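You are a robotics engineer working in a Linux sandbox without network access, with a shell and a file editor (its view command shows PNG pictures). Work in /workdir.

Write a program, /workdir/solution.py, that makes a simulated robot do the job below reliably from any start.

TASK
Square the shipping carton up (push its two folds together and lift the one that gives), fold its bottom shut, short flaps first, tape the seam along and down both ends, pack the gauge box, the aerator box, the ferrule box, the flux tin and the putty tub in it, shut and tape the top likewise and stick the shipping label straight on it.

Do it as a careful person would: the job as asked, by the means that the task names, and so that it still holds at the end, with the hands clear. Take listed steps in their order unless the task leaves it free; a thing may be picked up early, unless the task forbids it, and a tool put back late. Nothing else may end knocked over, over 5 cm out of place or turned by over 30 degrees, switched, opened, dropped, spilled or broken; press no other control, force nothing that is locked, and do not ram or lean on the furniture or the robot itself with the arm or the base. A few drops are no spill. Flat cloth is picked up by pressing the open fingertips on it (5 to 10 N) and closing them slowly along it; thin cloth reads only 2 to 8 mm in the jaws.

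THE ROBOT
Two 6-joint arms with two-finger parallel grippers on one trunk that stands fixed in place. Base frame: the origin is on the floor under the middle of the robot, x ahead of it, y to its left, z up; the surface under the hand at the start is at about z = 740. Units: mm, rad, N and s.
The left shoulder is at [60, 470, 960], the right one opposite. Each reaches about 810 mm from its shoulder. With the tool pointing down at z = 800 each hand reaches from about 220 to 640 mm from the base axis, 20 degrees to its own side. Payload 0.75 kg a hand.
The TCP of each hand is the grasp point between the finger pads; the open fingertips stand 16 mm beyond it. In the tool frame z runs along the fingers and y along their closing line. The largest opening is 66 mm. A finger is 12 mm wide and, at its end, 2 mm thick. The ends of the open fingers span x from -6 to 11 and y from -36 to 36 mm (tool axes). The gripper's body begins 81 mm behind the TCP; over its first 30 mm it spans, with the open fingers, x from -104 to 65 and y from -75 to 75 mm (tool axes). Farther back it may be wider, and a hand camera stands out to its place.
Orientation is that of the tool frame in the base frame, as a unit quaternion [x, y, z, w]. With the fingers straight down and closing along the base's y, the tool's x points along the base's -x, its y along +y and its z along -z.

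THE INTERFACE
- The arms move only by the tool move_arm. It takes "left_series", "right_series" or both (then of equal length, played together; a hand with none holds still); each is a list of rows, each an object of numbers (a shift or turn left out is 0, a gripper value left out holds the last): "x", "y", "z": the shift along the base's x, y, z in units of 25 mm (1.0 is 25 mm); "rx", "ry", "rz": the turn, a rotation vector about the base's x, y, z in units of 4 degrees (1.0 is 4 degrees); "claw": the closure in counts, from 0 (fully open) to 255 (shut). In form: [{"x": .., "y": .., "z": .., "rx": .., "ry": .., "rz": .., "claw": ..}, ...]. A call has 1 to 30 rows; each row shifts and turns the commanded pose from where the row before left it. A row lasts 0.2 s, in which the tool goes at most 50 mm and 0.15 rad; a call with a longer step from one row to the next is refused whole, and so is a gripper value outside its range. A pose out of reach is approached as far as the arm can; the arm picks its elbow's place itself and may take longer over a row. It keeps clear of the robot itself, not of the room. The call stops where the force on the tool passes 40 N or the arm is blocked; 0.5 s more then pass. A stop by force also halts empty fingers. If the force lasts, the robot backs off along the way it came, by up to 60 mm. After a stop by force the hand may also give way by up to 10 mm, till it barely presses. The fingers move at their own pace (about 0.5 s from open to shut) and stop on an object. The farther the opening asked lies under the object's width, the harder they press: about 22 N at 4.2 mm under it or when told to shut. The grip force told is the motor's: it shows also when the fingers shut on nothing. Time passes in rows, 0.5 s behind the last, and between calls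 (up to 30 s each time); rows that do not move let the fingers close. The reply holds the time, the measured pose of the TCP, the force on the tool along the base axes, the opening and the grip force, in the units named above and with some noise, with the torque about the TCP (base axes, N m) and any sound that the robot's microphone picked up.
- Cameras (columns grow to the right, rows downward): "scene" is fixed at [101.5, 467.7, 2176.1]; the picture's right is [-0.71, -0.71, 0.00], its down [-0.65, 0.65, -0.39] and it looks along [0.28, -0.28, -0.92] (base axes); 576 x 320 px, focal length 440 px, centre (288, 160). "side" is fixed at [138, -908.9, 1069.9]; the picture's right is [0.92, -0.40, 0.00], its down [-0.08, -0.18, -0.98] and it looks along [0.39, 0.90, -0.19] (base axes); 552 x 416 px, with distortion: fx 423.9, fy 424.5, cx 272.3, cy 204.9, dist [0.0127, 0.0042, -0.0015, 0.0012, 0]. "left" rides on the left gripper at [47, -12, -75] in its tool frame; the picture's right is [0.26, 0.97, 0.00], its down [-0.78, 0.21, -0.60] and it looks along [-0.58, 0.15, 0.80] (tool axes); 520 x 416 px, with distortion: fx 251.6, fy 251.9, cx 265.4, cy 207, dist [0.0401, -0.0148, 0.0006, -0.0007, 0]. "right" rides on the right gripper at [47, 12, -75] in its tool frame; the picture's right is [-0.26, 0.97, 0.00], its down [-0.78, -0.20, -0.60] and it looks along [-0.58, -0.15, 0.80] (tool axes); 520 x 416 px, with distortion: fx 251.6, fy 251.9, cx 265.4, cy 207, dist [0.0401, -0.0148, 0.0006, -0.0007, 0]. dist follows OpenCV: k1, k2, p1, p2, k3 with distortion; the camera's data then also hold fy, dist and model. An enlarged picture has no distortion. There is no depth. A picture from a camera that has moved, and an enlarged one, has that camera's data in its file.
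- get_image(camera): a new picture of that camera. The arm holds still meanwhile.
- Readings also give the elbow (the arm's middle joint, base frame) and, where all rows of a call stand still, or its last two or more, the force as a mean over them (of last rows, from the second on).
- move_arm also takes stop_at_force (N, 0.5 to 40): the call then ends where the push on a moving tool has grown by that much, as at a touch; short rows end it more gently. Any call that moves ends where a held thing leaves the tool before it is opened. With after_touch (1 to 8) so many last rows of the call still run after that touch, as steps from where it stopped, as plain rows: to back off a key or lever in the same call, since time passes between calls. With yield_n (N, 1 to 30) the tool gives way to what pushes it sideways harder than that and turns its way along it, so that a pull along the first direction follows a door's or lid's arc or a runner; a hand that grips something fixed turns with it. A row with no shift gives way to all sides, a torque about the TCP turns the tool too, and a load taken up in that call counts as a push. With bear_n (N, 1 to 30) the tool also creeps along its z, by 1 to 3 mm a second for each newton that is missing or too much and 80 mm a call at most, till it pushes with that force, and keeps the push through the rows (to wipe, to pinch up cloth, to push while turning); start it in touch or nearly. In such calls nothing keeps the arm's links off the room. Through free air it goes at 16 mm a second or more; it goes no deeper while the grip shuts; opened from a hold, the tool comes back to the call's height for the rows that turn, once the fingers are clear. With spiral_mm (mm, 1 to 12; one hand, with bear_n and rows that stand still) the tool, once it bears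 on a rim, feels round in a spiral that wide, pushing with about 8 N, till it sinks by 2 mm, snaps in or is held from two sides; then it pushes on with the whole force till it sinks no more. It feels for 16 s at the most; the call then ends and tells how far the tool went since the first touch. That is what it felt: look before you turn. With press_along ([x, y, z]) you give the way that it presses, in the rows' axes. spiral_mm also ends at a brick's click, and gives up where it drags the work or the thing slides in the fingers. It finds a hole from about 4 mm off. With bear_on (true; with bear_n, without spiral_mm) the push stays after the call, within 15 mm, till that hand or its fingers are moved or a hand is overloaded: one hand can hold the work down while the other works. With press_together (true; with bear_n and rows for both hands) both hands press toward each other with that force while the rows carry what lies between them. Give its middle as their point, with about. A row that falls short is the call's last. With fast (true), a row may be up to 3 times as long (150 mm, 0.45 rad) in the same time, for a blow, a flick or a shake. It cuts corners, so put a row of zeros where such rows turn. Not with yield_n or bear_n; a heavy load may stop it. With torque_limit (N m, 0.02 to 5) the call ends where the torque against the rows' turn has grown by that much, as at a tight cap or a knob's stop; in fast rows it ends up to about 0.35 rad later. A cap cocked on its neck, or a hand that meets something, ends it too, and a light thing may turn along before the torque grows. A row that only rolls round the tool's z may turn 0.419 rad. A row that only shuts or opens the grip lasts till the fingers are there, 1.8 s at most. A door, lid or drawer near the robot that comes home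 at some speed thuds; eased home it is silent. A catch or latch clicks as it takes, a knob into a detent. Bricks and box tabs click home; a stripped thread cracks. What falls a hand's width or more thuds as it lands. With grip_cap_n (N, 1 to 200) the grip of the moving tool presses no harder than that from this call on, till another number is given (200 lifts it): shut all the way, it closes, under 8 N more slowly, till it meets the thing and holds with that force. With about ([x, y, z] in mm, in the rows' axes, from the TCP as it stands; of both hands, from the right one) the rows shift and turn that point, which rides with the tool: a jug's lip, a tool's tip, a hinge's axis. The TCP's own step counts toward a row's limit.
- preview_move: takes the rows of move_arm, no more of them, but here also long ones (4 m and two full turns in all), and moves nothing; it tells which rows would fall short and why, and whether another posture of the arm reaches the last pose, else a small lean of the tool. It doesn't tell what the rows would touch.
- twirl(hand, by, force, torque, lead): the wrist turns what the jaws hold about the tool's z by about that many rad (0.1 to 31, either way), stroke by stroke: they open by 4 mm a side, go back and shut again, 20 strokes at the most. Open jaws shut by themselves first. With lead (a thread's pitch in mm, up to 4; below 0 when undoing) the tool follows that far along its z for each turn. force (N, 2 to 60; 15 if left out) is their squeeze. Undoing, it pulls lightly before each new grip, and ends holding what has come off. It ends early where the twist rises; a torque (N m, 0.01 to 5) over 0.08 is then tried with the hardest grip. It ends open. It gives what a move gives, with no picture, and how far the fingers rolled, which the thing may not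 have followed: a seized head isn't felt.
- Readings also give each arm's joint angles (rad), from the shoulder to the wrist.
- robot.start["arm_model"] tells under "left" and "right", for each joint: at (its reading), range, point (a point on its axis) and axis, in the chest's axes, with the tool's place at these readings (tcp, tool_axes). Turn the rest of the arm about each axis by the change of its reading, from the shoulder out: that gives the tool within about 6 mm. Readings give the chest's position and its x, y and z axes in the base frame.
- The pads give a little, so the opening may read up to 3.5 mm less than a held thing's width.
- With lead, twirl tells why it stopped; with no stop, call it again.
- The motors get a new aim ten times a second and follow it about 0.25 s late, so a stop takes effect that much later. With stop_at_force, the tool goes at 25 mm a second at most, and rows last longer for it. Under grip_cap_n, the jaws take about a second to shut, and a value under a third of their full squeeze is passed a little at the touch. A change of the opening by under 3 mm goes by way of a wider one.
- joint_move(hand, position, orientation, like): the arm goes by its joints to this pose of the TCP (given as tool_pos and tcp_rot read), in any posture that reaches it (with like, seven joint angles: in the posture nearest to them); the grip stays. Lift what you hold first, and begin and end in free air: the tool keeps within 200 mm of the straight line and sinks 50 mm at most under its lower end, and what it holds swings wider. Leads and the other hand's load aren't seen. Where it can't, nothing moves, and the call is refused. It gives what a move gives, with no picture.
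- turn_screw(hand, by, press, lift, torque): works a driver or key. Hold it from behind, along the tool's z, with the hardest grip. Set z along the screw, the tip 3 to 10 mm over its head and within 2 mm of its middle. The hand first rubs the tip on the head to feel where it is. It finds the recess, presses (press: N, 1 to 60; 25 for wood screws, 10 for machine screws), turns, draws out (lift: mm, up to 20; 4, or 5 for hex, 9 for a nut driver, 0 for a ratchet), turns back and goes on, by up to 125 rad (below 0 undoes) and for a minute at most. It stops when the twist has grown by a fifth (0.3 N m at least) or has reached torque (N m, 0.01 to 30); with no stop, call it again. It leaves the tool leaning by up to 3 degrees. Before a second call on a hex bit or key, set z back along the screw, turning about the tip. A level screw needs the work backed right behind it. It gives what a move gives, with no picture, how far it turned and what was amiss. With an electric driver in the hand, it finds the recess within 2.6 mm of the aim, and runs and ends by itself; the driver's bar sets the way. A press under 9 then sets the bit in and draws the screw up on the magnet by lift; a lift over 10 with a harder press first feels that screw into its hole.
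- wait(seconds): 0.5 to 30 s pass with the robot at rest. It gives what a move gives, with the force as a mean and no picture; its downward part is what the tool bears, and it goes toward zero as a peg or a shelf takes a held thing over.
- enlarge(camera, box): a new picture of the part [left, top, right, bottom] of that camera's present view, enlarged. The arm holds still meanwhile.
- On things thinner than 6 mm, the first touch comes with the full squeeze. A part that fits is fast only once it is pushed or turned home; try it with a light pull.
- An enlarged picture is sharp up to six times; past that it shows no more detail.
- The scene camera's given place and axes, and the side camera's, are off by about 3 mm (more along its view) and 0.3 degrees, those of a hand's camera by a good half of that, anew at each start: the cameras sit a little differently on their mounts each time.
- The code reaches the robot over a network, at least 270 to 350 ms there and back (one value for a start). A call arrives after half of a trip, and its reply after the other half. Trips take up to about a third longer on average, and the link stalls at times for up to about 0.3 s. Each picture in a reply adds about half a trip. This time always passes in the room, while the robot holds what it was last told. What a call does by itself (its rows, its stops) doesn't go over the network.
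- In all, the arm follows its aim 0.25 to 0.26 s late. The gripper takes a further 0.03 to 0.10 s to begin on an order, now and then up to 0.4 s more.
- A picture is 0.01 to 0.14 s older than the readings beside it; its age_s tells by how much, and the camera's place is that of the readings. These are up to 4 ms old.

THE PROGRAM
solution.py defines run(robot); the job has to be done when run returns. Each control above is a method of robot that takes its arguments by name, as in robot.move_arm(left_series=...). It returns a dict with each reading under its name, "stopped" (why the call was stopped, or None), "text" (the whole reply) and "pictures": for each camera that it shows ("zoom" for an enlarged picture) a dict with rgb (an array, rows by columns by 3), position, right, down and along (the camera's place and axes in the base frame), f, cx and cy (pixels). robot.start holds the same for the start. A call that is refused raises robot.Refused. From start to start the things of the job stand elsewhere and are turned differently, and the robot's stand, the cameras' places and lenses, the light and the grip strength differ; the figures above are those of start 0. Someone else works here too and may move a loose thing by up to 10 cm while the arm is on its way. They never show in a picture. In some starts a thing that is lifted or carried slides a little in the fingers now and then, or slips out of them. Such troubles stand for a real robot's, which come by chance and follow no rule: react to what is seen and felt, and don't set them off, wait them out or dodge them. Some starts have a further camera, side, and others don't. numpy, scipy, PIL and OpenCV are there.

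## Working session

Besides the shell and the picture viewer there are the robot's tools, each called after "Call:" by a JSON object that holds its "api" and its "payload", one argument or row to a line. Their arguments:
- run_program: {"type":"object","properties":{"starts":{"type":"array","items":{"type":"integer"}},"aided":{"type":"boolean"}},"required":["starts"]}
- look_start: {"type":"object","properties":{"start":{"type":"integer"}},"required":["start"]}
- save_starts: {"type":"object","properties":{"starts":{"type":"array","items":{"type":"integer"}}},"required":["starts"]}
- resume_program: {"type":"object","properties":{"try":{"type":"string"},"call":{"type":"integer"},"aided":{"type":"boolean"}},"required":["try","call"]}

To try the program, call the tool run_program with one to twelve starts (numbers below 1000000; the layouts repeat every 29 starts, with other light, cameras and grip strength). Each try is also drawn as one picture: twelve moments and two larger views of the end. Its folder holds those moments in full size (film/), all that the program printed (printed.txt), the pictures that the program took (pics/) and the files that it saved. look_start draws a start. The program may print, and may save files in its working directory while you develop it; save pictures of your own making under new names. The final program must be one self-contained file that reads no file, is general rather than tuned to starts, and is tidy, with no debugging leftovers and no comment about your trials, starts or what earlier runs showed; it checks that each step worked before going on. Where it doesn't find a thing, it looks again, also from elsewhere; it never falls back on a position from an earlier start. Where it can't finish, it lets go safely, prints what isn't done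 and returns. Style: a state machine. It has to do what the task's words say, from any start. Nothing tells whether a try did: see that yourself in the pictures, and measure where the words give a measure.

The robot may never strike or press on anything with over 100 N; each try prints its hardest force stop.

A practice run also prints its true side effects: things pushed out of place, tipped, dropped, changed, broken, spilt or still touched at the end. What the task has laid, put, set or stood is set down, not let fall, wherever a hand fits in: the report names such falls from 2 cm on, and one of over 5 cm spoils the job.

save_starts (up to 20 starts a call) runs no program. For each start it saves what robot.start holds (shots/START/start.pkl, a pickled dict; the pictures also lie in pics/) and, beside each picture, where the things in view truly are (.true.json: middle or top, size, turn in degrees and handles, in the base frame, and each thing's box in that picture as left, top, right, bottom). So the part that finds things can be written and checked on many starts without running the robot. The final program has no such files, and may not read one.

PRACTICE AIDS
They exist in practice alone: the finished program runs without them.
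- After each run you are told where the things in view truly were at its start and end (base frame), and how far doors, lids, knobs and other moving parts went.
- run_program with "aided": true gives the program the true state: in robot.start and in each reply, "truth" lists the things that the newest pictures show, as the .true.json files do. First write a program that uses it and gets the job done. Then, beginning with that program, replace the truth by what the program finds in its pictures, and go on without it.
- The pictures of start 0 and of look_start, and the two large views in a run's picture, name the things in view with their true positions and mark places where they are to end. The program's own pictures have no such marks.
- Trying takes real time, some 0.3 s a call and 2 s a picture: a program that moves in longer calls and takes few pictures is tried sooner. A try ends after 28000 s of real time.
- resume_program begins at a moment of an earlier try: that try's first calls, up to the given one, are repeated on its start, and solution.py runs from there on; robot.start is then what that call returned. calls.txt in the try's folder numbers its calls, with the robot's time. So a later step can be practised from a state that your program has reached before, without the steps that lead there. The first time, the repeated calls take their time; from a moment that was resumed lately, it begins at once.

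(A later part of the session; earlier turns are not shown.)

```bash
cd /workdir && cat fin/c_rig.py && cat fin/dev.py && cat fin/a_base.py
```

```text
# ---------------------------------------------------------------- moving the arms

LAG = np.radians([0.3, 0.6, 0.5, 0.22, 0.18, 0.28])   # by which friction keeps each joint behind its aim
STIFFNESS = vec(70, 220, 220, 35, 65, 12) * 1000      # N mm / rad
SAG = (3.6, 4.0, 5.0)                                 # weight of upper arm, forearm and hand that the motors leave
OPEN = 66.0


class Arm:
    """One arm: what it reads, how far that is off, and what it was last told."""

    def __init__(self, side, reply):
        self.side = side
        self.error = np.zeros(9)   # of the joints' readings (degrees) and of the shoulder's place
        self.let_go()
        self.read(reply)
        self.restart(sag=1)
        self.lapsed = False

    def let_go(self):
        self.point, self.weight, self.held = TIP, 0.0, ()

    def read(self, reply):
        h = self.side
        self.joints = np.array(reply[h + '_joint angles'], float)[[0, 1, 3, 4, 5, 6]]
        self.reading = Pose(np.array(reply[h + '_tool_pos'], float),
                            Rotation.from_quat(reply[h + '_tcp_rot']).as_matrix())
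        self.width = reply[h + '_gripper_width']

    def correct(self, pose, joints, error=None):
        """The true pose of something that rides on the hand, from the pose read for it."""
        error = self.error if error is None else error
        p0, R0 = forward(self.side, joints)[:2]
        p1, R1 = forward(self.side, joints + np.radians(error[:6]))[:2]
        D = R1 @ R0.T
        return Pose(p1 + error[6:] + D @ (pose.p - p0), D @ pose.R)

    def recalibrate(self, error):
        self.q = self.q + np.radians(error - self.error)[:6]
        self.error = error
        self.goal = self.pose_in(self.q)

    def pose_in(self, q):
        p, R = forward(self.side, q)[:2]
        return Pose(p + self.error[6:], R)

    def pose(self):
        return self.correct(self.reading, self.joints)

    def miss(self):
        """From where the tool's working point is to where it should be."""
        now = self.pose()
        return self.goal.p - now.p + (self.goal.R - now.R) @ self.point

    def laden(self):
        return bool(self.held or self.weight)

    def restart(self, keep_aim=False, sag=0.7, push=ZERO):
        """Reckons the commanded pose from where the arm has sagged to; the next call puts the arm back on its aim."""
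        self.lapsed, self.play, self.q = True, np.zeros(6), self.joints + np.radians(self.error[:6])
        if not keep_aim:
            self.goal, self.trim = self.pose(), np.zeros(3)
        self.told = blend(self.reading, self.command(self.pose()._replace(push=push)), sag)
        if not self.laden():
            self.gap = self.width

    def reckon(self):
        """A free hand that rests far from its aim shows that a stop has left the commanded pose elsewhere than thought."""
        now = self.pose()
        self.told = Pose(self.told.p + now.p - self.goal.p, now.R @ self.goal.R.T @ self.told.R)

    def balls(self, q=None):
        return arm_balls(self.side, self.q if q is None else q, self.gap, self.held)

    def command(self, pose):
        """The pose to ask for so that the soft arm gets to this one and pushes as wanted."""
        q = posture_near(self.side, Pose(pose.p + self.trim - self.error[6:], pose.R), self.q)
        self.play = np.clip(self.play + (q - self.q) / math.radians(0.4), -1, 1)
        self.q = q
        p, R, axes, joints = forward(self.side, q)
        torque = np.cross(axes, p + R @ self.point - joints) @ pose.push
        loads = [((joints[1] + joints[2]) / 2, SAG[0], 2), ((joints[2] + joints[3]) / 2, SAG[1], 3),
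                 (joints[3] + 90 * R[:, 2], SAG[2], 6), (p + R @ self.point / 2, self.weight, 6)]
        for centre, weight, n in loads:
            torque[:n] += np.cross(axes[:n], centre - joints[:n])[:, 2] * weight
        return Pose(*forward(self.side, q - np.radians(self.error[:6]) + LAG * self.play + torque / STIFFNESS)[:2])

    def row(self, pose):
        """The next row of move_arm on the way to a pose."""
        want = self.command(pose)
        shift, turn = want.p - self.told.p, turn_between(self.told.R, want.R)
        shift *= min(1, 49 / (norm(shift) + 1e-9))
        turn *= min(1, 0.148 / (norm(turn) + 1e-9))
        self.told, self.goal, self.lapsed = Pose(self.told.p + shift, spin(turn) @ self.told.R), pose, False
        steps = zip(('x', 'y', 'z', 'rx', 'ry', 'rz'), [*shift / 25, *np.degrees(turn) / 4])
        row = {name: float(step) for name, step in steps if abs(step) > 1e-6}
        if pose.gap is not None and abs(pose.gap - self.gap) > 3:
            row['claw'], self.gap = claw(pose.gap), pose.gap
        return row


def claw(gap):
    return round(255 * (1 - min(max(gap, 0), OPEN) / OPEN))


class Rig:
    """Both arms and the cameras; `room` holds the boxes that free moves keep away from."""

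    def __init__(self, robot):
        self.robot = robot
        self.arm = {h: Arm(h, robot.start) for h in SIDES}
        self.room = {'trunk': [TRUNK], 'table': [upright((600, 0, TABLE - 200), 0, (800, 1500, 400))]}
        self.heard = []

    def call(self, name, **arguments):
        reply = getattr(self.robot, name)(**arguments)
        for arm in self.arm.values():
            if arm.side + '_tool_pos' in reply:
                arm.read(reply)
        self.heard += [line[7:] for line in reply['text'].split('\n') if line.startswith('heard')]
        return reply

    def play(self, series, patience=4):
        """Plays a pose a row, and goes on after harmless stops; says why it was cut short, if it was."""
        while True:
            count = len(next(iter(series.values())))
            if not count:
                return None
            moving = set(series)
            series = {**{h: [arm.goal] * count for h, arm in self.arm.items() if arm.lapsed}, **series}
            reply = self.call('move_arm', **{h + '_series': list(map(self.arm[h].row, series[h][:30])) for h in series})
            why = reply['stopped'] or next((line for line in reply['text'].split('\n') if 'out of reach' in line), None)
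            done = 30
            if why:
                blamed = [h for h in SIDES if h + ' hand' in why] or SIDES
                short = re.search(r'short by ([\d.]+) mm', why)
                harmless = (float(short[1]) < 25 if short else 'left the tool' in why
                            and not any(self.arm[h].laden() for h in blamed))
                for h in SIDES if reply['stopped'] else series:
                    arm, keep_aim = self.arm[h], harmless and patience > 0 or h not in (*moving, *blamed)
                    if reply['stopped']:
                        arm.restart(keep_aim)
                    else:
                        arm.restart(keep_aim, 1, arm.goal.push if keep_aim else ZERO)
                if not harmless or patience == 0:
                    return why
                done, patience = min(int(re.search(r'row (\d+)', why)[1]), count - 1) or 1, patience - 1
            series = {h: series[h][done:] for h in moving}

    def move(self, paths, step=35, turn=7, still=0, must=True, patience=4):
        """Leads each hand through its poses, the two in step, by at most step mm and turn degrees a row."""
        paths = {h: [path] if isinstance(path, Pose) else path for h, path in paths.items()}
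        series = {h: [self.arm[h].goal._replace(gap=self.arm[h].gap)] for h in paths}
        for i in range(max(map(len, paths.values()))):
            legs = {h: (series[h][-1], path[min(i, len(path) - 1)]) for h, path in paths.items()}
            n = max(1, *(math.ceil(max((norm(b.p - a.p) + 1.5 * norm(b.push - a.push)) / step, angle(a.R, b.R) / turn))
                         for a, b in legs.values()))
            for h, (a, b) in legs.items():
                change = 0 if b.gap is None else b.gap - a.gap
                stages = max(1, int(abs(change) / 5))
                series[h] += [blend(a, b, k / n, self.arm[h].point)._replace(gap=a.gap + change * (k * stages // n) / stages)
                              for k in range(1, n + 1)]
        why = self.play({h: poses[1:] + poses[-1:] * still for h, poses in series.items()}, patience)
        if why and must:
            raise Trouble('a move was cut short: ' + why[:90])
        return not why

    def go(self, h, *poses, **pace):
        return self.move({h: list(poses)}, **pace)

    def shift(self, h, by, **pace):
        return self.go(h, shifted(self.arm[h].goal, by), **pace)

    def settle(self, *hands, rounds=2):
        """Takes out what the free hands are still off their aim, but for the part that is likely to be friction."""
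        for limit in [2] + [4] * (rounds - 1) + [7]:
            off = {h: (self.arm[h].miss(), self.arm[h].trim) for h in hands if norm(self.arm[h].miss()) > limit}
            if not off:
                return
            for h, (miss, _) in off.items():
                self.nudge(h, miss - 0.35 * np.clip(miss, -4, 4))
            self.move({h: self.arm[h].goal for h in off}, still=1)
            for h, (miss, trim) in off.items():
                if norm(self.arm[h].miss()) > max(8, 0.8 * norm(miss)):   # it has met something
                    self.arm[h].trim, hands = trim, [k for k in hands if k != h]

    def nudge(self, h, by):
        trim = self.arm[h].trim + by
        self.arm[h].trim = trim * min(1, 30 / (norm(trim) + 1e-9))

    def follow(self, paths, limit=math.inf, **pace):
        """Like move, but makes up after each pose for what the work has held the hands back by, up to a limit."""
        before = {h: self.arm[h].trim for h in paths}
        for i in range(max(map(len, paths.values()))):
            poses = {h: path[min(i, len(path) - 1)] for h, path in paths.items()}
            if not self.move(poses, must=False, **pace):
                self.move(poses, **pace)
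            for h in paths:
                if norm(self.arm[h].miss()) > limit:
                    raise Trouble(f'something holds the {h} hand back')
                self.nudge(h, 0.6 * self.arm[h].miss())
        for h in paths:
            self.arm[h].trim = before[h]

    def see_through(self, paths, **pace):
        """Like move, for a load that must not be left in mid-air: after a stop it goes on from the nearest pose."""
        for _ in range(3):
            if self.move(paths, must=False, **pace):
                return
            h = next(iter(paths))
            now = self.arm[h].goal
            i = np.argmin([norm(pose.p - now.p) + 2 * angle(pose.R, now.R) for pose in paths[h]])
            paths = {h: path[min(i + 1, len(path) - 1):] for h, path in paths.items()}

    def back_off(self):
        """Takes the pressure off and draws the hands away; only a thing that one hand holds stays in it."""
        ways = {}
        for h, arm in self.arm.items():
            arm.goal, arm.trim, arm.lapsed = arm.pose(), np.zeros(3), True
            if not arm.held:
                arm.let_go()
            if clearance(arm.balls(), self.obstacles(('trunk',))) < 40:
                back = ZERO if arm.held else -45 * arm.goal.R[:, 2]
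                ways[h] = [shifted(arm.goal, back), shifted(arm.goal, back + 70 * Z + 20 * unit(shoulder(h) - arm.goal.p))]
        pinching = {h: min(arm.width + 25, OPEN) for h, arm in self.arm.items() if not arm.held and 1.5 < arm.width < 30}
        if pinching:
            self.grip(pinching)
        if ways:
            self.move(ways, step=15, must=False)

    def grip(self, gaps):
        """Opens or shuts resting hands; a gap of zero grips hard."""
        for h in gaps:
            self.arm[h].gap = math.inf
        self.play({h: [self.arm[h].goal._replace(gap=gap)] * 3 for h, gap in gaps.items()})

    def holds(self, h, width, leeway=6):
        return max(width - leeway, 1) < self.arm[h].width < min(width + leeway, OPEN - 3)

    def clasp(self, h, width, leeway=6):
        """Shuts a hand; tells whether something of that width is in it."""
        self.grip({h: 0})
        return self.holds(h, width, leeway)

    def wait(self, seconds):
        self.call('wait', seconds=seconds)

    def obstacles(self, but=()):
        return [box for name, boxes in self.room.items() if name not in but for box in boxes]

    def rate(self, h, poses, but=None, squeeze=0):
        """The best posture to begin the poses in, and a mark for them that is above zero if they can be done."""
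        best = None
        for q in postures(h, poses[0]):
            way = trace(h, poses, q)
            mark = min(ease(way), 0.3)
            if but is not None and mark > 0:
                gap = OPEN if poses[0].gap is None else poses[0].gap
                balls = np.vstack([arm_balls(h, k, gap, self.arm[h].held) for k in way])
                mark = min(mark, (clearance(balls, self.obstacles(but)) + squeeze) / 60)
            mark *= 1 - (0.03 * np.abs(q - self.arm[h].q).sum() + 0.4 * (q[4] < 0)) * np.sign(mark)
            if best is None or mark > best[0]:
                best = mark, q
        return best

    def enter(self, h, *plans, but=None, bias=0.0):
        """Goes through free air to the first pose of the best plan, and tells which that is."""
        marks = [self.rate(h, plan, but) for plan in plans]
        i = max(range(len(plans)), key=lambda k: marks[k][0] - bias * k)
        if marks[i][0] < -0.08:
            raise Trouble(f'the {h} arm has no good way to do the next move')
        self.travel(h, marks[i][1], plans[i][0].gap)
        return i

    def routes(self, h, q):
        """Lists of postures from the present one to q, the shorter ones first."""
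        def raised(k, by):
            p, R = forward(h, k)[:2]
            inward = unit(level(shoulder(h) - p, 0))
            for back in (0, 40, 80, 120):
                high = posture_near(h, Pose(p + by * Z + back * inward, R), k)
                if high[2] > 0.5 and np.abs(high - k).max() < 1.2 and (np.clip(high, Q_MIN, Q_MAX) == high).all():
                    return high
            return k - vec(0, by / 450, 0, 0, 0, 0)

        now = self.arm[h].q
        yield [now, q]
        for a, b in sorted(itertools.product((0, 70, 150, 250), repeat=2), key=sum)[1:]:
            yield [now, raised(now, a), raised(q, b), q]
        for a, yaw in itertools.product((70, 150), ((now[0] + q[0]) / 2, 0.2)):
            start, end = raised(now, a), raised(q, a)
            yield [now, start, vec(yaw, -0.6, 1.9, *start[3:]), vec(yaw, -0.6, 1.9, *end[3:]), end, q]

    def travel(self, h, q, gap=None):
        """Takes the arm to a posture by a way that keeps clear of the room and of the other arm."""
        arm, other, boxes = self.arm[h], self.arm[OTHER[h]].balls(), self.obstacles()
        ends = [clearance(arm.balls(k), boxes, other) for k in (arm.q, q)]
        best = None
        for route in self.routes(h, q):
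            way = [k for a, b in zip(route, route[1:]) for k in between(a, b)]
            room = [clearance(arm.balls(k), boxes, other) - min(25, ends[0] + 4 * i, ends[1] + 4 * (len(way) - 1 - i))
                    for i, k in enumerate(way)]
            if best is None or min(room, default=0) > best[0]:
                best = min(room, default=0), way
            if best[0] > -3:
                break
        if best[0] < -20:
            raise Trouble(f'no free way for the {h} arm')
        arm.trim = np.zeros(3)
        for bent_up, way in itertools.groupby(best[1] or [q], key=lambda k: k[4] > 0):
            way = list(way)
            if bent_up != (arm.q[4] > 0):
                self.jump(h, way[0])
            if (not self.go(h, *map(arm.pose_in, way), step=48, turn=8.4, must=False, patience=0)
                    or np.abs(arm.joints - way[-1]).max() > 0.5):
                self.jump(h, way[-1])
        if norm(arm.miss()) > 8:
            arm.reckon()
        if gap is not None and abs(gap - arm.gap) > 3:
            self.grip({h: gap})

    def jump(self, h, q):
        """Lets the robot itself find the way to a posture."""
        arm = self.arm[h]
        arm.q, pose = q, arm.pose_in(q)
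        want = arm.command(pose)
        try:
            reply = self.call('joint_move', hand=h, position=want.p.tolist(), like=np.insert(q, 2, 0).tolist(),
                              orientation=Rotation.from_matrix(want.R).as_quat().tolist())
        except self.robot.Refused as refusal:
            arm.q = arm.joints + np.radians(arm.error[:6])
            raise Trouble(f'the {h} arm cannot get there: {refusal}')
        arm.told, arm.goal, arm.lapsed = want, pose, False
        if reply['stopped']:
            for each in self.arm.values():
                each.restart(each is not arm)
            raise Trouble('a move was cut short: ' + reply['stopped'][:90])


# ---------------------------------------------------------------- DEV
import pickle, traceback, sys, types, time
_m = sys.modules['_sol'] = types.ModuleType('_sol')
class Made:
    def __init__(s, name, *a): s.name, s.a = name, a
    def __call__(s, x): return FACT[s.name](*s.a)(x)
FACT = {'standing_carton': standing_carton, 'solid': solid, 'lying_item': lying_item}
def standing_carton(*a): return Made('standing_carton', *a)
def solid(*a): return Made('solid', *a)
def lying_item(*a): return Made('lying_item', *a)
np.set_printoptions(suppress=True, linewidth=200, precision=2)
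TRUTH = {}; COUNT = [0]; MARKS = {}; CAMS = {}
_call = Rig.call
def call(self, name, **k):
    COUNT[0] += 1; r = _call(self, name, **k)
    for t in r.get('truth') or []: TRUTH[t['name']] = t
    if name == 'get_image': CAMS[k['camera']] = r['pictures'][k['camera']]
    s = f"== {COUNT[0]} {name} " + (str(len(next(iter(k.values())))) + ' ' + ''.join(h[0] for h in k) if name == 'move_arm' else k.get('camera', ''))
    if 'left_tool_pos' in r:
        s += f" t{r['t']}"
        for h, a in self.arm.items():
            if h + '_series' in k or k.get('hand') == h: s += f"\n   {h[0]} p{(a.pose().p + a.pose().R @ a.point).round()} miss{a.miss().round()} r{angle(a.pose().R, a.goal.R):.0f} trim{a.trim.round()} F{np.round(r[h + '_contact_force'])} push{a.goal.push.round()} w{a.width} q{a.joints}"
        s += ''.join('\n   !! ' + l[:200] for l in r['text'].split('\n') if l.startswith(('heard', 'stopped')) or 'reach' in l or 'body' in l)
    open('log.txt', 'a').write(s + '\n'); return r
Rig.call = call
def flaps():
    ab = lambda k: ''.join(w[0] for w in k.split()[2:4])
    return ' '.join(f"{ab(k)}={t['now']:.0f}" for k, t in sorted(TRUTH.items()) if 'now' in t and abs(t['now']) > .9 and ab(k) not in ('bw', 'rw')) + ' ' + str([TRUTH.get('shipping carton', {}).get(k) for k in ('centre', 'yaw', 'tilt')])
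def note(*a): open('log.txt', 'a').write('## ' + ' '.join(map(str, a)) + '\n')
def peek(rig, P, w=200, cam='side'):
    if not HAS_SIDE[0]: cam = 'scene'; w = w * .7
    if cam not in CAMS: rig.call('get_image', camera=cam)
    c = CAMS[cam]; H, W = c['rgb'].shape[:2]; d = P - np.array(c['position']); x = c['cx'] + c['f'] * (d @ c['right']) / (d @ c['along']); y = c['cy'] + c['f'] * (d @ c['down']) / (d @ c['along']); hh = w * H / W
    x = min(max(x - w / 2, 0), W - w); y = min(max(y - hh / 2, 0), H - hh); rig.call('enlarge', camera=cam, box=[float(x), float(y), float(x + w), float(y + hh)]); open('log.txt', 'a').write('## ' + flaps() + '\n')
RESUMED = False; HAS_SIDE = [False]
def register():
    for n, c in list(globals().items()):
        if isinstance(c, (type, types.FunctionType)) and c.__name__ == n and c.__module__ in (__name__, Rig.__module__, Pose.__module__, None, 'builtins') and n != 'register': c.__module__ = '_sol'; setattr(_m, n, c)
def mark(name, job):
    rig = job.rig; rig.wait(.5); robot, rig.robot = rig.robot, None
    for p in job.eye.lens.values(): p.rgb = p.rgb[:1, :1]
    MARKS[f'{name}@{COUNT[0]}'] = pickle.dumps((job, COUNT[0], TRUTH)); rig.robot = robot; pickle.dump(MARKS, open('marks.pkl', 'wb')); open('log.txt', 'a').write(f'## MARK {name}@{COUNT[0]}\n')
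def resume(robot):
    import glob, re
    global RESUMED
    if 't' not in robot.start or robot.start['t'] < 1: return Job(robot), 'survey'
    for run, n in re.findall(r'(\S+) (\d+)', open('/workdir/resume.txt').read()):
        f = f'/workdir/runs/{run}/log.txt'; m = re.search(r'wait +t([\d.]+)\n## MARK (\w+@' + n + ')\n', open(f).read())
        job, n, T = pickle.loads(pickle.load(open(f.replace('log.txt', 'marks.pkl'), 'rb'))[m[2]])
        FOUND.append((max(norm(a.reading.p - robot.start[h + '_tool_pos']) for h, a in job.rig.arm.items()) + .05 * abs(float(m[1]) - robot.start['t']), f, m[2], job, n, T))
    off, f, name, job, COUNT[0], T = min(FOUND, key=lambda e: e[0]); TRUTH.update(T); job.rig.robot = robot; RESUMED = True; note('resumed', f[14:-8], name, round(off, 1))
    for a in job.rig.arm.values(): a.read(robot.start); a.lapsed = getattr(a, 'lapsed', False)
    return job, name.split('@')[0]
FOUND = []; TRACE = {}; STATE = ['']
_move = Rig.move
def move(self, paths, *a, **k):
    try: return _move(self, paths, *a, **k)
    finally:
        t = TRACE.get(STATE[0])
        if t and (len(t) < 3 or any(norm(self.arm[h].goal.push) > 0 for h in paths)): peek(self, vec(*t[0]), t[1])
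Rig.move = move
def watch(*states):
    for name in states:
        def step(self, f=getattr(Job, name), name=name):
            HAS_SIDE[0] = 'side' in self.eye.lens; mark(name, self); STATE[0] = name; t0 = time.process_time()
            try: r = f(self)
            except (Trouble, self.rig.robot.Refused) as e: note('TROUBLE', name, e, flaps()); peek(self.rig, level(self.carton.x, 830), 330); raise
            except Exception as e: note('TROUBLE', name, 'CRASH', traceback.format_exc().replace('\n', ' | ')[-600:]); raise Trouble('crash ' + repr(e))
            note(name, '>', r, f'cpu{time.process_time() - t0:.0f}m{__import__("resource").getrusage(0).ru_maxrss >> 10}', time.strftime('%H:%M'), self.carton.x.round().astype(int).tolist(), flaps()); return r
        setattr(Job, name, step)
_spot = Eye.spot
def spot(self, name, picture, reach, anew=False):
    r = _spot(self, name, picture, reach, anew); t = TRUTH.get({'carton': 'shipping carton', 'label': 'shipping label'}.get(name, name), {})
    open('log.txt', 'a').write(f"## spot {name} {r} {self.things[name].x.round(1)} true {t.get('centre')} {t.get('yaw')} {flaps().split('[')[0] if name == 'carton' else ''}\n"); return r
Eye.spot = spot
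_match = Eye.match
_fit = fit
def fit(*a, **k):
    r = _fit(*a, **k); open('log.txt', 'a').write(f"## fit {r.x.round(1)} match {r.match:.2f} seen {r.seen:.2f}\n"); return r
_roll = Taping.roll
def roll(self, top, steps):
    out = []
    for s in steps:
        n = len(self.rig.heard); _roll(self, top, [s]); p = self.arm.pose(); out.append(' '.join(map(str, [*(top.of(p.p + p.R @ self.arm.point) * vec(-1, 1, 1)).round().astype(int), ''.join(w.strip()[0] for w in ','.join(self.rig.heard[n:]).split(',') if w).replace('s', 'SNAP')])))
    note('ROLL', '; '.join(out))
Taping.roll = roll
def told(cls, name):
    def wrapped(self, *a, f=getattr(cls, name), **k):
        r = f(self, *a, **k); note('RESULT', name, r if name != 'held_gun' else (r[0].round(), np.degrees(turn_between(a[0], r[1])).round()), TRUTH.get('shipping label') if name == 'askew' else ''); return r
    setattr(cls, name, wrapped)
told(Taping, 'inspect'); told(Labelling, 'askew'); told(Eye, 'held_gun')
import copy
import functools
import itertools
import math
import re
from collections import Counter, namedtuple

import cv2
import numpy as np
from scipy.spatial.transform import Rotation

# ---------------------------------------------------------------- geometry (mm, degrees, N)

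TABLE = 740.0
SIDES = LEFT, RIGHT = 'left', 'right'
SIGN, OTHER = {LEFT: 1.0, RIGHT: -1.0}, {LEFT: RIGHT, RIGHT: LEFT}
X, Y, Z = np.eye(3)
ZERO = np.zeros(3)
TIP = 16.0 * Z
CUBE = np.array(list(itertools.product((-1.0, 1.0), repeat=3)))

# Where a hand is to be, the force it is to push with there, and its opening (None: as it is).
Pose = namedtuple('Pose', 'p R push gap', defaults=(ZERO, None))
Box = namedtuple('Box', 'centre R half')


class Trouble(Exception):
    """A step did not go as planned."""


def vec(*a):
    return np.array(a, float)


def norm(v):
    return float(np.linalg.norm(v))


def unit(v):
    return np.asarray(v, float) / norm(v)


def sin(deg):
    return math.sin(math.radians(deg))


def cos(deg):
    return math.cos(math.radians(deg))


def heading(deg):
    return vec(cos(deg), sin(deg), 0)


def bearing(v):
    return math.degrees(math.atan2(v[1], v[0]))


def wrap(deg, period=360):
    return (deg + period / 2) % period - period / 2


def level(p, z):
    return vec(p[0], p[1], z)


def spin(w):
    """The rotation by the vector w (rad)."""
    return cv2.Rodrigues(np.asarray(w, float))[0]


def rot(axis, deg):
    return spin(unit(axis) * math.radians(deg))


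def turn_between(A, B):
    """The rotation vector (rad) that takes A to B."""
    return Rotation.from_matrix(B @ A.T).as_rotvec()


def angle(A, B):
    return math.degrees(math.acos(np.clip((np.trace(B @ A.T) - 1) / 2, -1, 1)))


def aim(z, y=None, x=None):
    """The tool's orientation with the fingers along z and the closing line near y, or its x near x."""
    z = unit(z)
    x = unit(np.cross(np.cross(z, x) if y is None else y, z))
    return np.column_stack([x, np.cross(z, x), z])


def lean(way, dip):
    """Fingers pointing along a level direction and down by dip, closing level, the camera below."""
    return aim(way * cos(dip) - Z * sin(dip), x=-way * sin(dip) - Z * cos(dip))


def touch(point, R, tip=TIP, push=ZERO, gap=None):
    """The pose that brings a point of the tool to a point of the room."""
    return Pose(point - R @ np.asarray(tip, float), R, push, gap)


def shifted(pose, by):
    return Pose(pose.p + by, pose.R, ZERO, pose.gap)


def blend(a, b, t, point=ZERO):
    """The pose at t on the way from a to b, on which the given point of the tool goes straight."""
    R = spin(turn_between(a.R, b.R) * t) @ a.R
    p = (a.p + a.R @ point) * (1 - t) + (b.p + b.R @ point) * t - R @ point
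    return Pose(p, R, a.push * (1 - t) + b.push * t, b.gap)


def upright(centre, yaw, size):
    return Box(np.asarray(centre, float), rot(Z, yaw), np.asarray(size, float) / 2)


def corners(box):
    return box.centre + (CUBE * box.half) @ box.R.T


def bounds(points):
    """The box round a symmetric set of points."""
    centre = points.mean(0)
    R = np.linalg.svd(points - centre, full_matrices=False)[2].T
    return Box(centre, R, np.abs((points - centre) @ R).max(0))


def distance(points, box):
    """Signed distance of points from a box."""
    q = np.abs((points - box.centre) @ box.R) - box.half
    return np.linalg.norm(np.maximum(q, 0), axis=-1) + np.minimum(q.max(-1), 0)
```

```bash
cd /workdir && diff fin_061/h_square.py fin/h_square.py; wc -l fin/*.py
```

```text
21a22
>     SLANT = 48                 # of fingers on the table whose corners are level with the crease of the flat carton's fold
31,35c32,35
<     def fork(self, at, dip, j=0, out=0, up=0, push=ZERO, opened=2):
<         """The edges of the open right fingers against the fold that gives."""
<         toward = lambda a: at.u * cos(a) + Z * sin(a)
<         fold = at.at(LONG / 2 + out, j, 4 + up) + SHORT * toward(opened)
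<         return touch(fold - 7 * toward(dip + 19), aim(-toward(dip), x=at.u), (-4, 0, 16), push, OPEN)
---
>     def fork(self, at, dip, j=0, out=0, up=0, push=ZERO, opened=0):
>         """The upper corners of the open right fingertips at the fold that gives; at a flat one, the tips stand on the table."""
>         corner = at.at(LONG / 2 + SHORT * cos(opened) + out, j, up + max(12 * cos(dip), BOARD + SHORT * sin(opened)))
>         return touch(corner, aim(-at.u * cos(dip) - Z * sin(dip), x=at.u), (-6, 0, 16), push, OPEN)
38c38
<         """The fork on the fold's arc: slanted under it at first, then steep, so that it pushes toward the other fold."""
---
>         """The fork on the fold's arc: slanted at first, then steep, so that it pushes toward the other fold."""
40c40
<         return self.fork(at, np.interp(opened, (25, 50), (58, 72)), opened=opened,
---
>         return self.fork(at, np.interp(opened, (10, 50), (self.SLANT, 72)), opened=opened,
46c46
<         gap = min(28 / (sin(dip) + cos(dip) / math.tan(math.radians(max(opened, dip)))), 60)
---
>         gap = np.interp(opened, (30, 45, 60, 75, 86, 100, 135), (20, 25, 33, 42, 50, 57, 60))
49c49
<         along, down = (np.interp(opened, (25, 60, 84, 100, 135), k) for k in ((11, 8, 6, 3, 0), (2, 4, 16, 11, 9)))
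---
>         along, down = (np.interp(opened, (25, 60, 84, 100, 135), k) for k in ((11, 8, 6, 3, 0), (2, 4, 20, 16, 10)))
55c55
<         hand = self.stop if h == LEFT else self.fork
---
>         hand = self.stop if h == LEFT else functools.partial(self.fork, opened=max(self.carton.x[3] - 2, 2))
58c58
<                    *(hand(k, dip, j, push=4 * SIGN[h] * k.u - 1.5 * Z) for k in (at, Frame(at.toward(goal, 0.3).origin, at.yaw), goal)),
---
>                    *(hand(k, dip, j, push=4.5 * SIGN[h] * k.u - 0.5 * Z) for k in (at, Frame(at.toward(goal, 0.3).origin, at.yaw), goal)),
69c69
<         return [self.stop(at, 50, out=40, up=200), self.stop(at, 50, out=10, up=90), self.stop(at, 50, out=10, up=15)]
---
>         return [self.stop(at, 50, out=out, up=up) for out, up in ((45, 200), (10, 90), (10, 15))]
72c72,73
<         return [self.lifting(at, 2, 0, out=14, up=up) for up in (90, 20, 0)] + [self.lifting(at, a) for a in self.arc(14, 76)]
---
>         return ([self.fork(at, 74, out=10, up=up) for up in (90, 20, 0)] + [self.lifting(at, 2, 0.4)]
>                 + [self.lifting(at, a) for a in self.arc(14, 76)])
77a79,87
>     def suits(self, at, spare=2):
>         """Whether there is room at a place to open the carton, and the hands can do all that it takes."""
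>         mark = lambda h, plan: self.rig.rate(h, plan, ('carton', 'table'))[0]
>         rim = at.origin + np.array([[i, j, 8] for i in range(-125, 301, 25) for j in (-137, -68, 0, 68, 137)]) @ rot(Z, at.yaw).T
>         return (min(distance(rim, box).min() for box in self.rig.obstacles(('carton', 'table', 'trunk'))) > spare
>                 and mark(LEFT, [*self.stops(at), self.stop(at, 50, out=10)]) > spare / 200 - 0.03
>                 and mark(RIGHT, self.lifts(at)) > spare / 200 - 0.03
>                 and max(mark(RIGHT, self.cradles(at, self.AJAR, roll)) for roll in (1, -1)) > spare / 200 - 0.03)
> 
79,82c89,90
<         """The nearest to the best place for opening the carton that has room for it."""
<         rig, now = self.rig, self.carton.frame()
<         boxes = rig.obstacles(('carton', 'table', 'trunk'))
<         rim = np.array([[i, j, 8] for i in range(-125, 301, 25) for j in (-137, -68, 0, 68, 137)])
---
>         """The nearest to the best place for opening the carton and standing it up that has room for it."""
>         now = self.carton.frame()
84,90c92,98
<         sites = [now] + [Frame(vec(x, y, TABLE), yaw) for x in range(495, 400, -15) for y in range(-70, 81, 30) for yaw in (-90, -97, -83)]
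<         for at in sorted(sites, key=cost):
<             if min(distance(at.origin + rim @ rot(Z, at.yaw).T, box).min() for box in boxes) > (2 if at is now else 10):
<                 mark = lambda h, plan: rig.rate(h, plan, ('carton', 'table'))[0]
<                 if (mark(LEFT, [*self.stops(at), self.stop(at, 50, out=10)]) > 0 and mark(RIGHT, self.lifts(at)) > 0
<                         and max(mark(RIGHT, self.cradles(at, self.AJAR, roll)) for roll in (1, -1)) > 0):
<                     return at
---
>         sites = [Frame(vec(x, y, TABLE), yaw) for x in range(495, 400, -15) for y in range(-70, 111, 30)
>                  for yaw in (-90, -97, -83, -104, -76)]
>         for at in sorted([now] + sites, key=cost):
>             if self.suits(at, 4 if at is now else 10) and self.tipping(at, 92)[0] > 0:
>                 return at
>         if self.suits(now):
>             return now
92a101,107
>     def land(self, poses):
>         """Stands fingertips on the table, and takes the height that they meet it at for that of the poses."""
>         self.rig.move({h: pose._replace(push=-5 * Z) for h, pose in poses.items()}, step=7, still=1)
>         for h in poses:
>             self.rig.nudge(h, -np.clip(self.rig.arm[h].miss()[2], -8, 8) * Z)
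>         self.rig.move({h: pose._replace(push=1.5 * Z) for h, pose in poses.items()})
> 
104c119,120
<         rig.move(part(2, 4), step=6, still=1)
---
>         self.land({h: plan[2] for h, plan in plans.items()})
>         rig.move(part(3, 4), step=6, still=1)
111c127
<         """Brings the right hand to a pose, and stands the left on the table against its fold."""
---
>         """Brings the right hand to a pose and stands the left just outside its fold; tells where that will stop the carton."""
113c129
<         rig.enter(LEFT, self.stops(at)[1:])
---
>         rig.enter(LEFT, [*self.stops(at)[1:], self.stops(at)[0]])
117,118c133,146
<         rig.go(LEFT, self.stop(at, 50, out=10, push=-2 * Z), self.stop(at, 50, out=-1, push=2 * at.u - 2 * Z), step=6)
<         rig.go(LEFT, self.stop(at, 50, out=-1, push=8 * at.u - 18 * Z), step=10, still=1)
---
>         for firm in (1, 0.7, 0.5):
>             if rig.go(LEFT, *(self.stop(at, 50, out=9, push=firm * push) for push in (-8 * Z, 5 * at.u - 14 * Z)),
>                       step=7, still=1, must=firm == 0.5):
>                 return Frame(at.at(-11, 0), at.yaw)
> 
>     def shove(self, home):
>         """Pushes the flat carton up against the left hand; tells where it then lies."""
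>         for _ in range(3):
>             self.rig.go(RIGHT, self.fork(home, 74, push=-5 * home.u - 0.5 * Z), step=5, still=2)
>             beyond = self.rig.arm[RIGHT].miss() @ home.u
>             home = Frame(home.at(-max(beyond, -3), 0), home.yaw)
>             if beyond < 4:
>                 break
>         return home
127c155
<         high, over, down, *arc = plan = self.lifts(at)
---
>         plan = self.lifts(at)
129,133c157,164
<         self.brace(at, over)
<         rig.go(RIGHT, down, self.lifting(at, 2, 0.2), step=5, still=1)
<         rig.go(RIGHT, self.lifting(at, 10, 0.3), self.lifting(at, 12), step=4, still=2)
<         self.force = min(self.force + 3, 17)
<         rig.go(RIGHT, *arc, step=10, must=False)
---
>         home = self.brace(at, plan[1])
>         self.land({RIGHT: plan[2]})
>         home = self.shove(home)
>         rig.go(RIGHT, self.lifting(home, 2, 0.4), self.lifting(home, 10, 0.55), self.lifting(home, 12), step=4, turn=4, still=2)
>         self.force = min(self.force + 2, 17)
>         if rig.arm[RIGHT].miss() @ at.u > 16:
>             raise Trouble('the fingers have slipped over the fold')
>         rig.go(RIGHT, *self.lifts(home)[4:], step=10, must=False)
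135,137c166,168
<         self.expect(at, self.AJAR)
<         rig.move({RIGHT: [self.lifting(at, a, 0) for a in self.arc(65, 22)], LEFT: self.stop(at, 50, push=-4 * Z)}, step=12)
<         rig.move({RIGHT: [self.lifting(at, 22, 0, out=30, up=up) for up in (10, 90)], LEFT: self.stops(at)[:0:-1]}, step=25)
---
>         self.expect(home, self.AJAR)
>         rig.move({RIGHT: [self.lifting(home, a, 0) for a in self.arc(65, 22)], LEFT: self.stop(at, 50, out=9, push=-4 * Z)}, step=12)
>         rig.move({RIGHT: [self.lifting(home, 22, 0, out=30, up=up) for up in (10, 90)], LEFT: self.stops(at)[:0:-1]}, step=25)
143,144c174,181
<         cradle = lambda a, *more: self.cradle(at, a, roll, *more)
<         braced = opened < 76
---
>         ready, home, braced = self.cradle(at, opened, roll, 0, 45), at, opened < 76
>         cradle = lambda a, *more: self.cradle(home, a, roll, *more)
> 
>         def let_back(first, last):
>             rig.nudge(RIGHT, max(0, -8 - rig.arm[RIGHT].miss()[2]) * Z)
>             rig.go(RIGHT, *(cradle(a, 0) for a in self.arc(first, last)), cradle(last - 5, 0, 45),
>                    shifted(cradle(last - 5, 0, 45), 40 * Z), step=15)
> 
146c183
<             self.brace(at, cradle(opened, 0, 45))
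---
>             home = self.brace(at, ready)
149c186
<             rig.go(RIGHT, cradle(opened, 0, 45), step=20)
---
>             rig.go(RIGHT, ready, step=20)
151c188
<         rig.go(RIGHT, cradle(opened, 0, -2), step=8, still=1)
---
>         rig.go(RIGHT, self.cradle(at, opened, roll, 0, -2), step=8, still=1)
153,156c190,199
<         rig.go(RIGHT, *map(cradle, self.arc(opened, max(opened, 83))), step=8, still=1)
<         if braced:
<             rig.go(LEFT, self.stop(at, 50, out=8, push=-2 * Z), *self.stops(at)[::-1], step=15)
<         rig.go(RIGHT, *map(cradle, self.arc(92, self.OVERBEND)), step=10, still=1)
---
>         self.expect(home, 87)
>         rig.go(RIGHT, *map(cradle, self.arc(opened, max(opened, 86))), step=8, still=1)
>         if rig.arm[RIGHT].miss() @ at.u < -22:
>             let_back(70, 28)
>             raise Trouble('the carton does not open')
>         away = [self.stop(at, 50, out=24, up=20), self.stop(at, 50, out=42, up=60), self.stops(at)[0]]
>         rig.move({RIGHT: [cradle(95), cradle(100)], **({LEFT: away} if braced else {})}, step=14, must=False)
>         if rig.arm[RIGHT].miss()[2] > 14:
>             raise Trouble('the carton has slipped from under the fingers')
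>         rig.go(RIGHT, *map(cradle, self.arc(108, self.OVERBEND)), step=10, still=1)
158,161c201
<         self.expect(at, 87)
<         rig.nudge(RIGHT, max(0, -8 - rig.arm[RIGHT].miss()[2]) * Z)
<         rig.go(RIGHT, *(cradle(a, 0) for a in self.arc(self.OVERBEND - 8, 85)), cradle(80, 0, 45),
<                shifted(cradle(80, 0, 45), 40 * Z), step=15)
---
>         let_back(self.OVERBEND - 8, 85)
171a212,231
>     def tipping(self, at, opened):
>         """The mark of the best way to stand the carton up, where it lies or after shifting it, and each hand's poses for that."""
>         def plan(h, via, hold):
>             first = lambda back: self.turned(h, (at, opened), 0, hold, lift=0, bend=(0, 12), back=back, gap=56)
>             return ([first(70), first(45), first(0), self.turned(h, (at, opened), 0, hold, lift=0, bend=(6, 12), gap=0),
>                      self.turned(h, (at, opened), 0, hold)]
>                     + [self.turned(h, (via, opened), k, hold) for k in (0, 0.15, 0.3, 0.5, 0.7, 0.85, 1)]
>                     + [self.turned(h, (via, opened), 1, hold, lift=-2)])
> 
>         best = -9, None
>         for via in (at, Frame(at.origin, -90), Frame(vec(455, -40, TABLE), -90)):
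>             found = {}
>             for h in SIDES:
>                 plans = [plan(h, via, hold) for hold in itertools.product((5, 15, 10, 0, 20, 25, 30, 40), (1, -1))]
>                 found[h] = max(((self.rig.rate(h, poses, ('carton',))[0], poses) for poses in plans), key=lambda entry: entry[0])
>             best = max(best, (min(found[h][0] for h in SIDES), {h: found[h][1] for h in SIDES}), key=lambda entry: entry[0])
>             if best[0] > 0.08:
>                 break
>         return best
> 
174,181c234,235
<         rig = self.rig
<         start, holds = (self.carton.frame(), self.carton.x[3]), {}
< 
<         def plan(h, hold):
<             first = lambda back: self.turned(h, start, 0, hold, lift=0, bend=(0, 12), back=back, gap=56)
<             return ([first(70), first(45), first(0), self.turned(h, start, 0, hold, lift=0, bend=(6, 12), gap=0)]
<                     + [self.turned(h, start, k, hold) for k in (0, 0.15, 0.3, 0.5, 0.7, 0.85, 1)])
< 
---
>         rig, plans = self.rig, self.tipping(self.carton.frame(), self.carton.x[3])[1]
>         part = lambda i, k: {h: plans[h][i:k] for h in SIDES}
183,185c237
<             options = list(itertools.product((5, 15, 10, 0, 20, 30, 40), (1, -1)))
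<             holds[h] = options[rig.enter(h, *(plan(h, hold) for hold in options), but=('carton',))]
<         part = lambda i, k: {h: plan(h, holds[h])[i:k] for h in SIDES}
---
>             rig.enter(h, plans[h], but=('carton',))
195c247
<         rig.see_through(part(4, None), step=15, turn=5)
---
>         rig.see_through(part(4, -1), step=15, turn=5)
198c250
<         self.release({h: self.turned(h, start, 1, holds[h], lift=-2) for h in SIDES})
---
>         self.release(part(-1, None))
   132 fin/a_base.py
   109 fin/b_kin.py
   339 fin/c_rig.py
   111 fin/d_things.py
    92 fin/dev.py
   193 fin/e_sight.py
   269 fin/f_eye.py
   260 fin/g_items.py
   290 fin/h_square.py
   151 fin/i_fold.py
    73 fin/j_turn.py
   147 fin/k_tape.py
    88 fin/l_label.py
   228 fin/y_job.py
  2482 total
```

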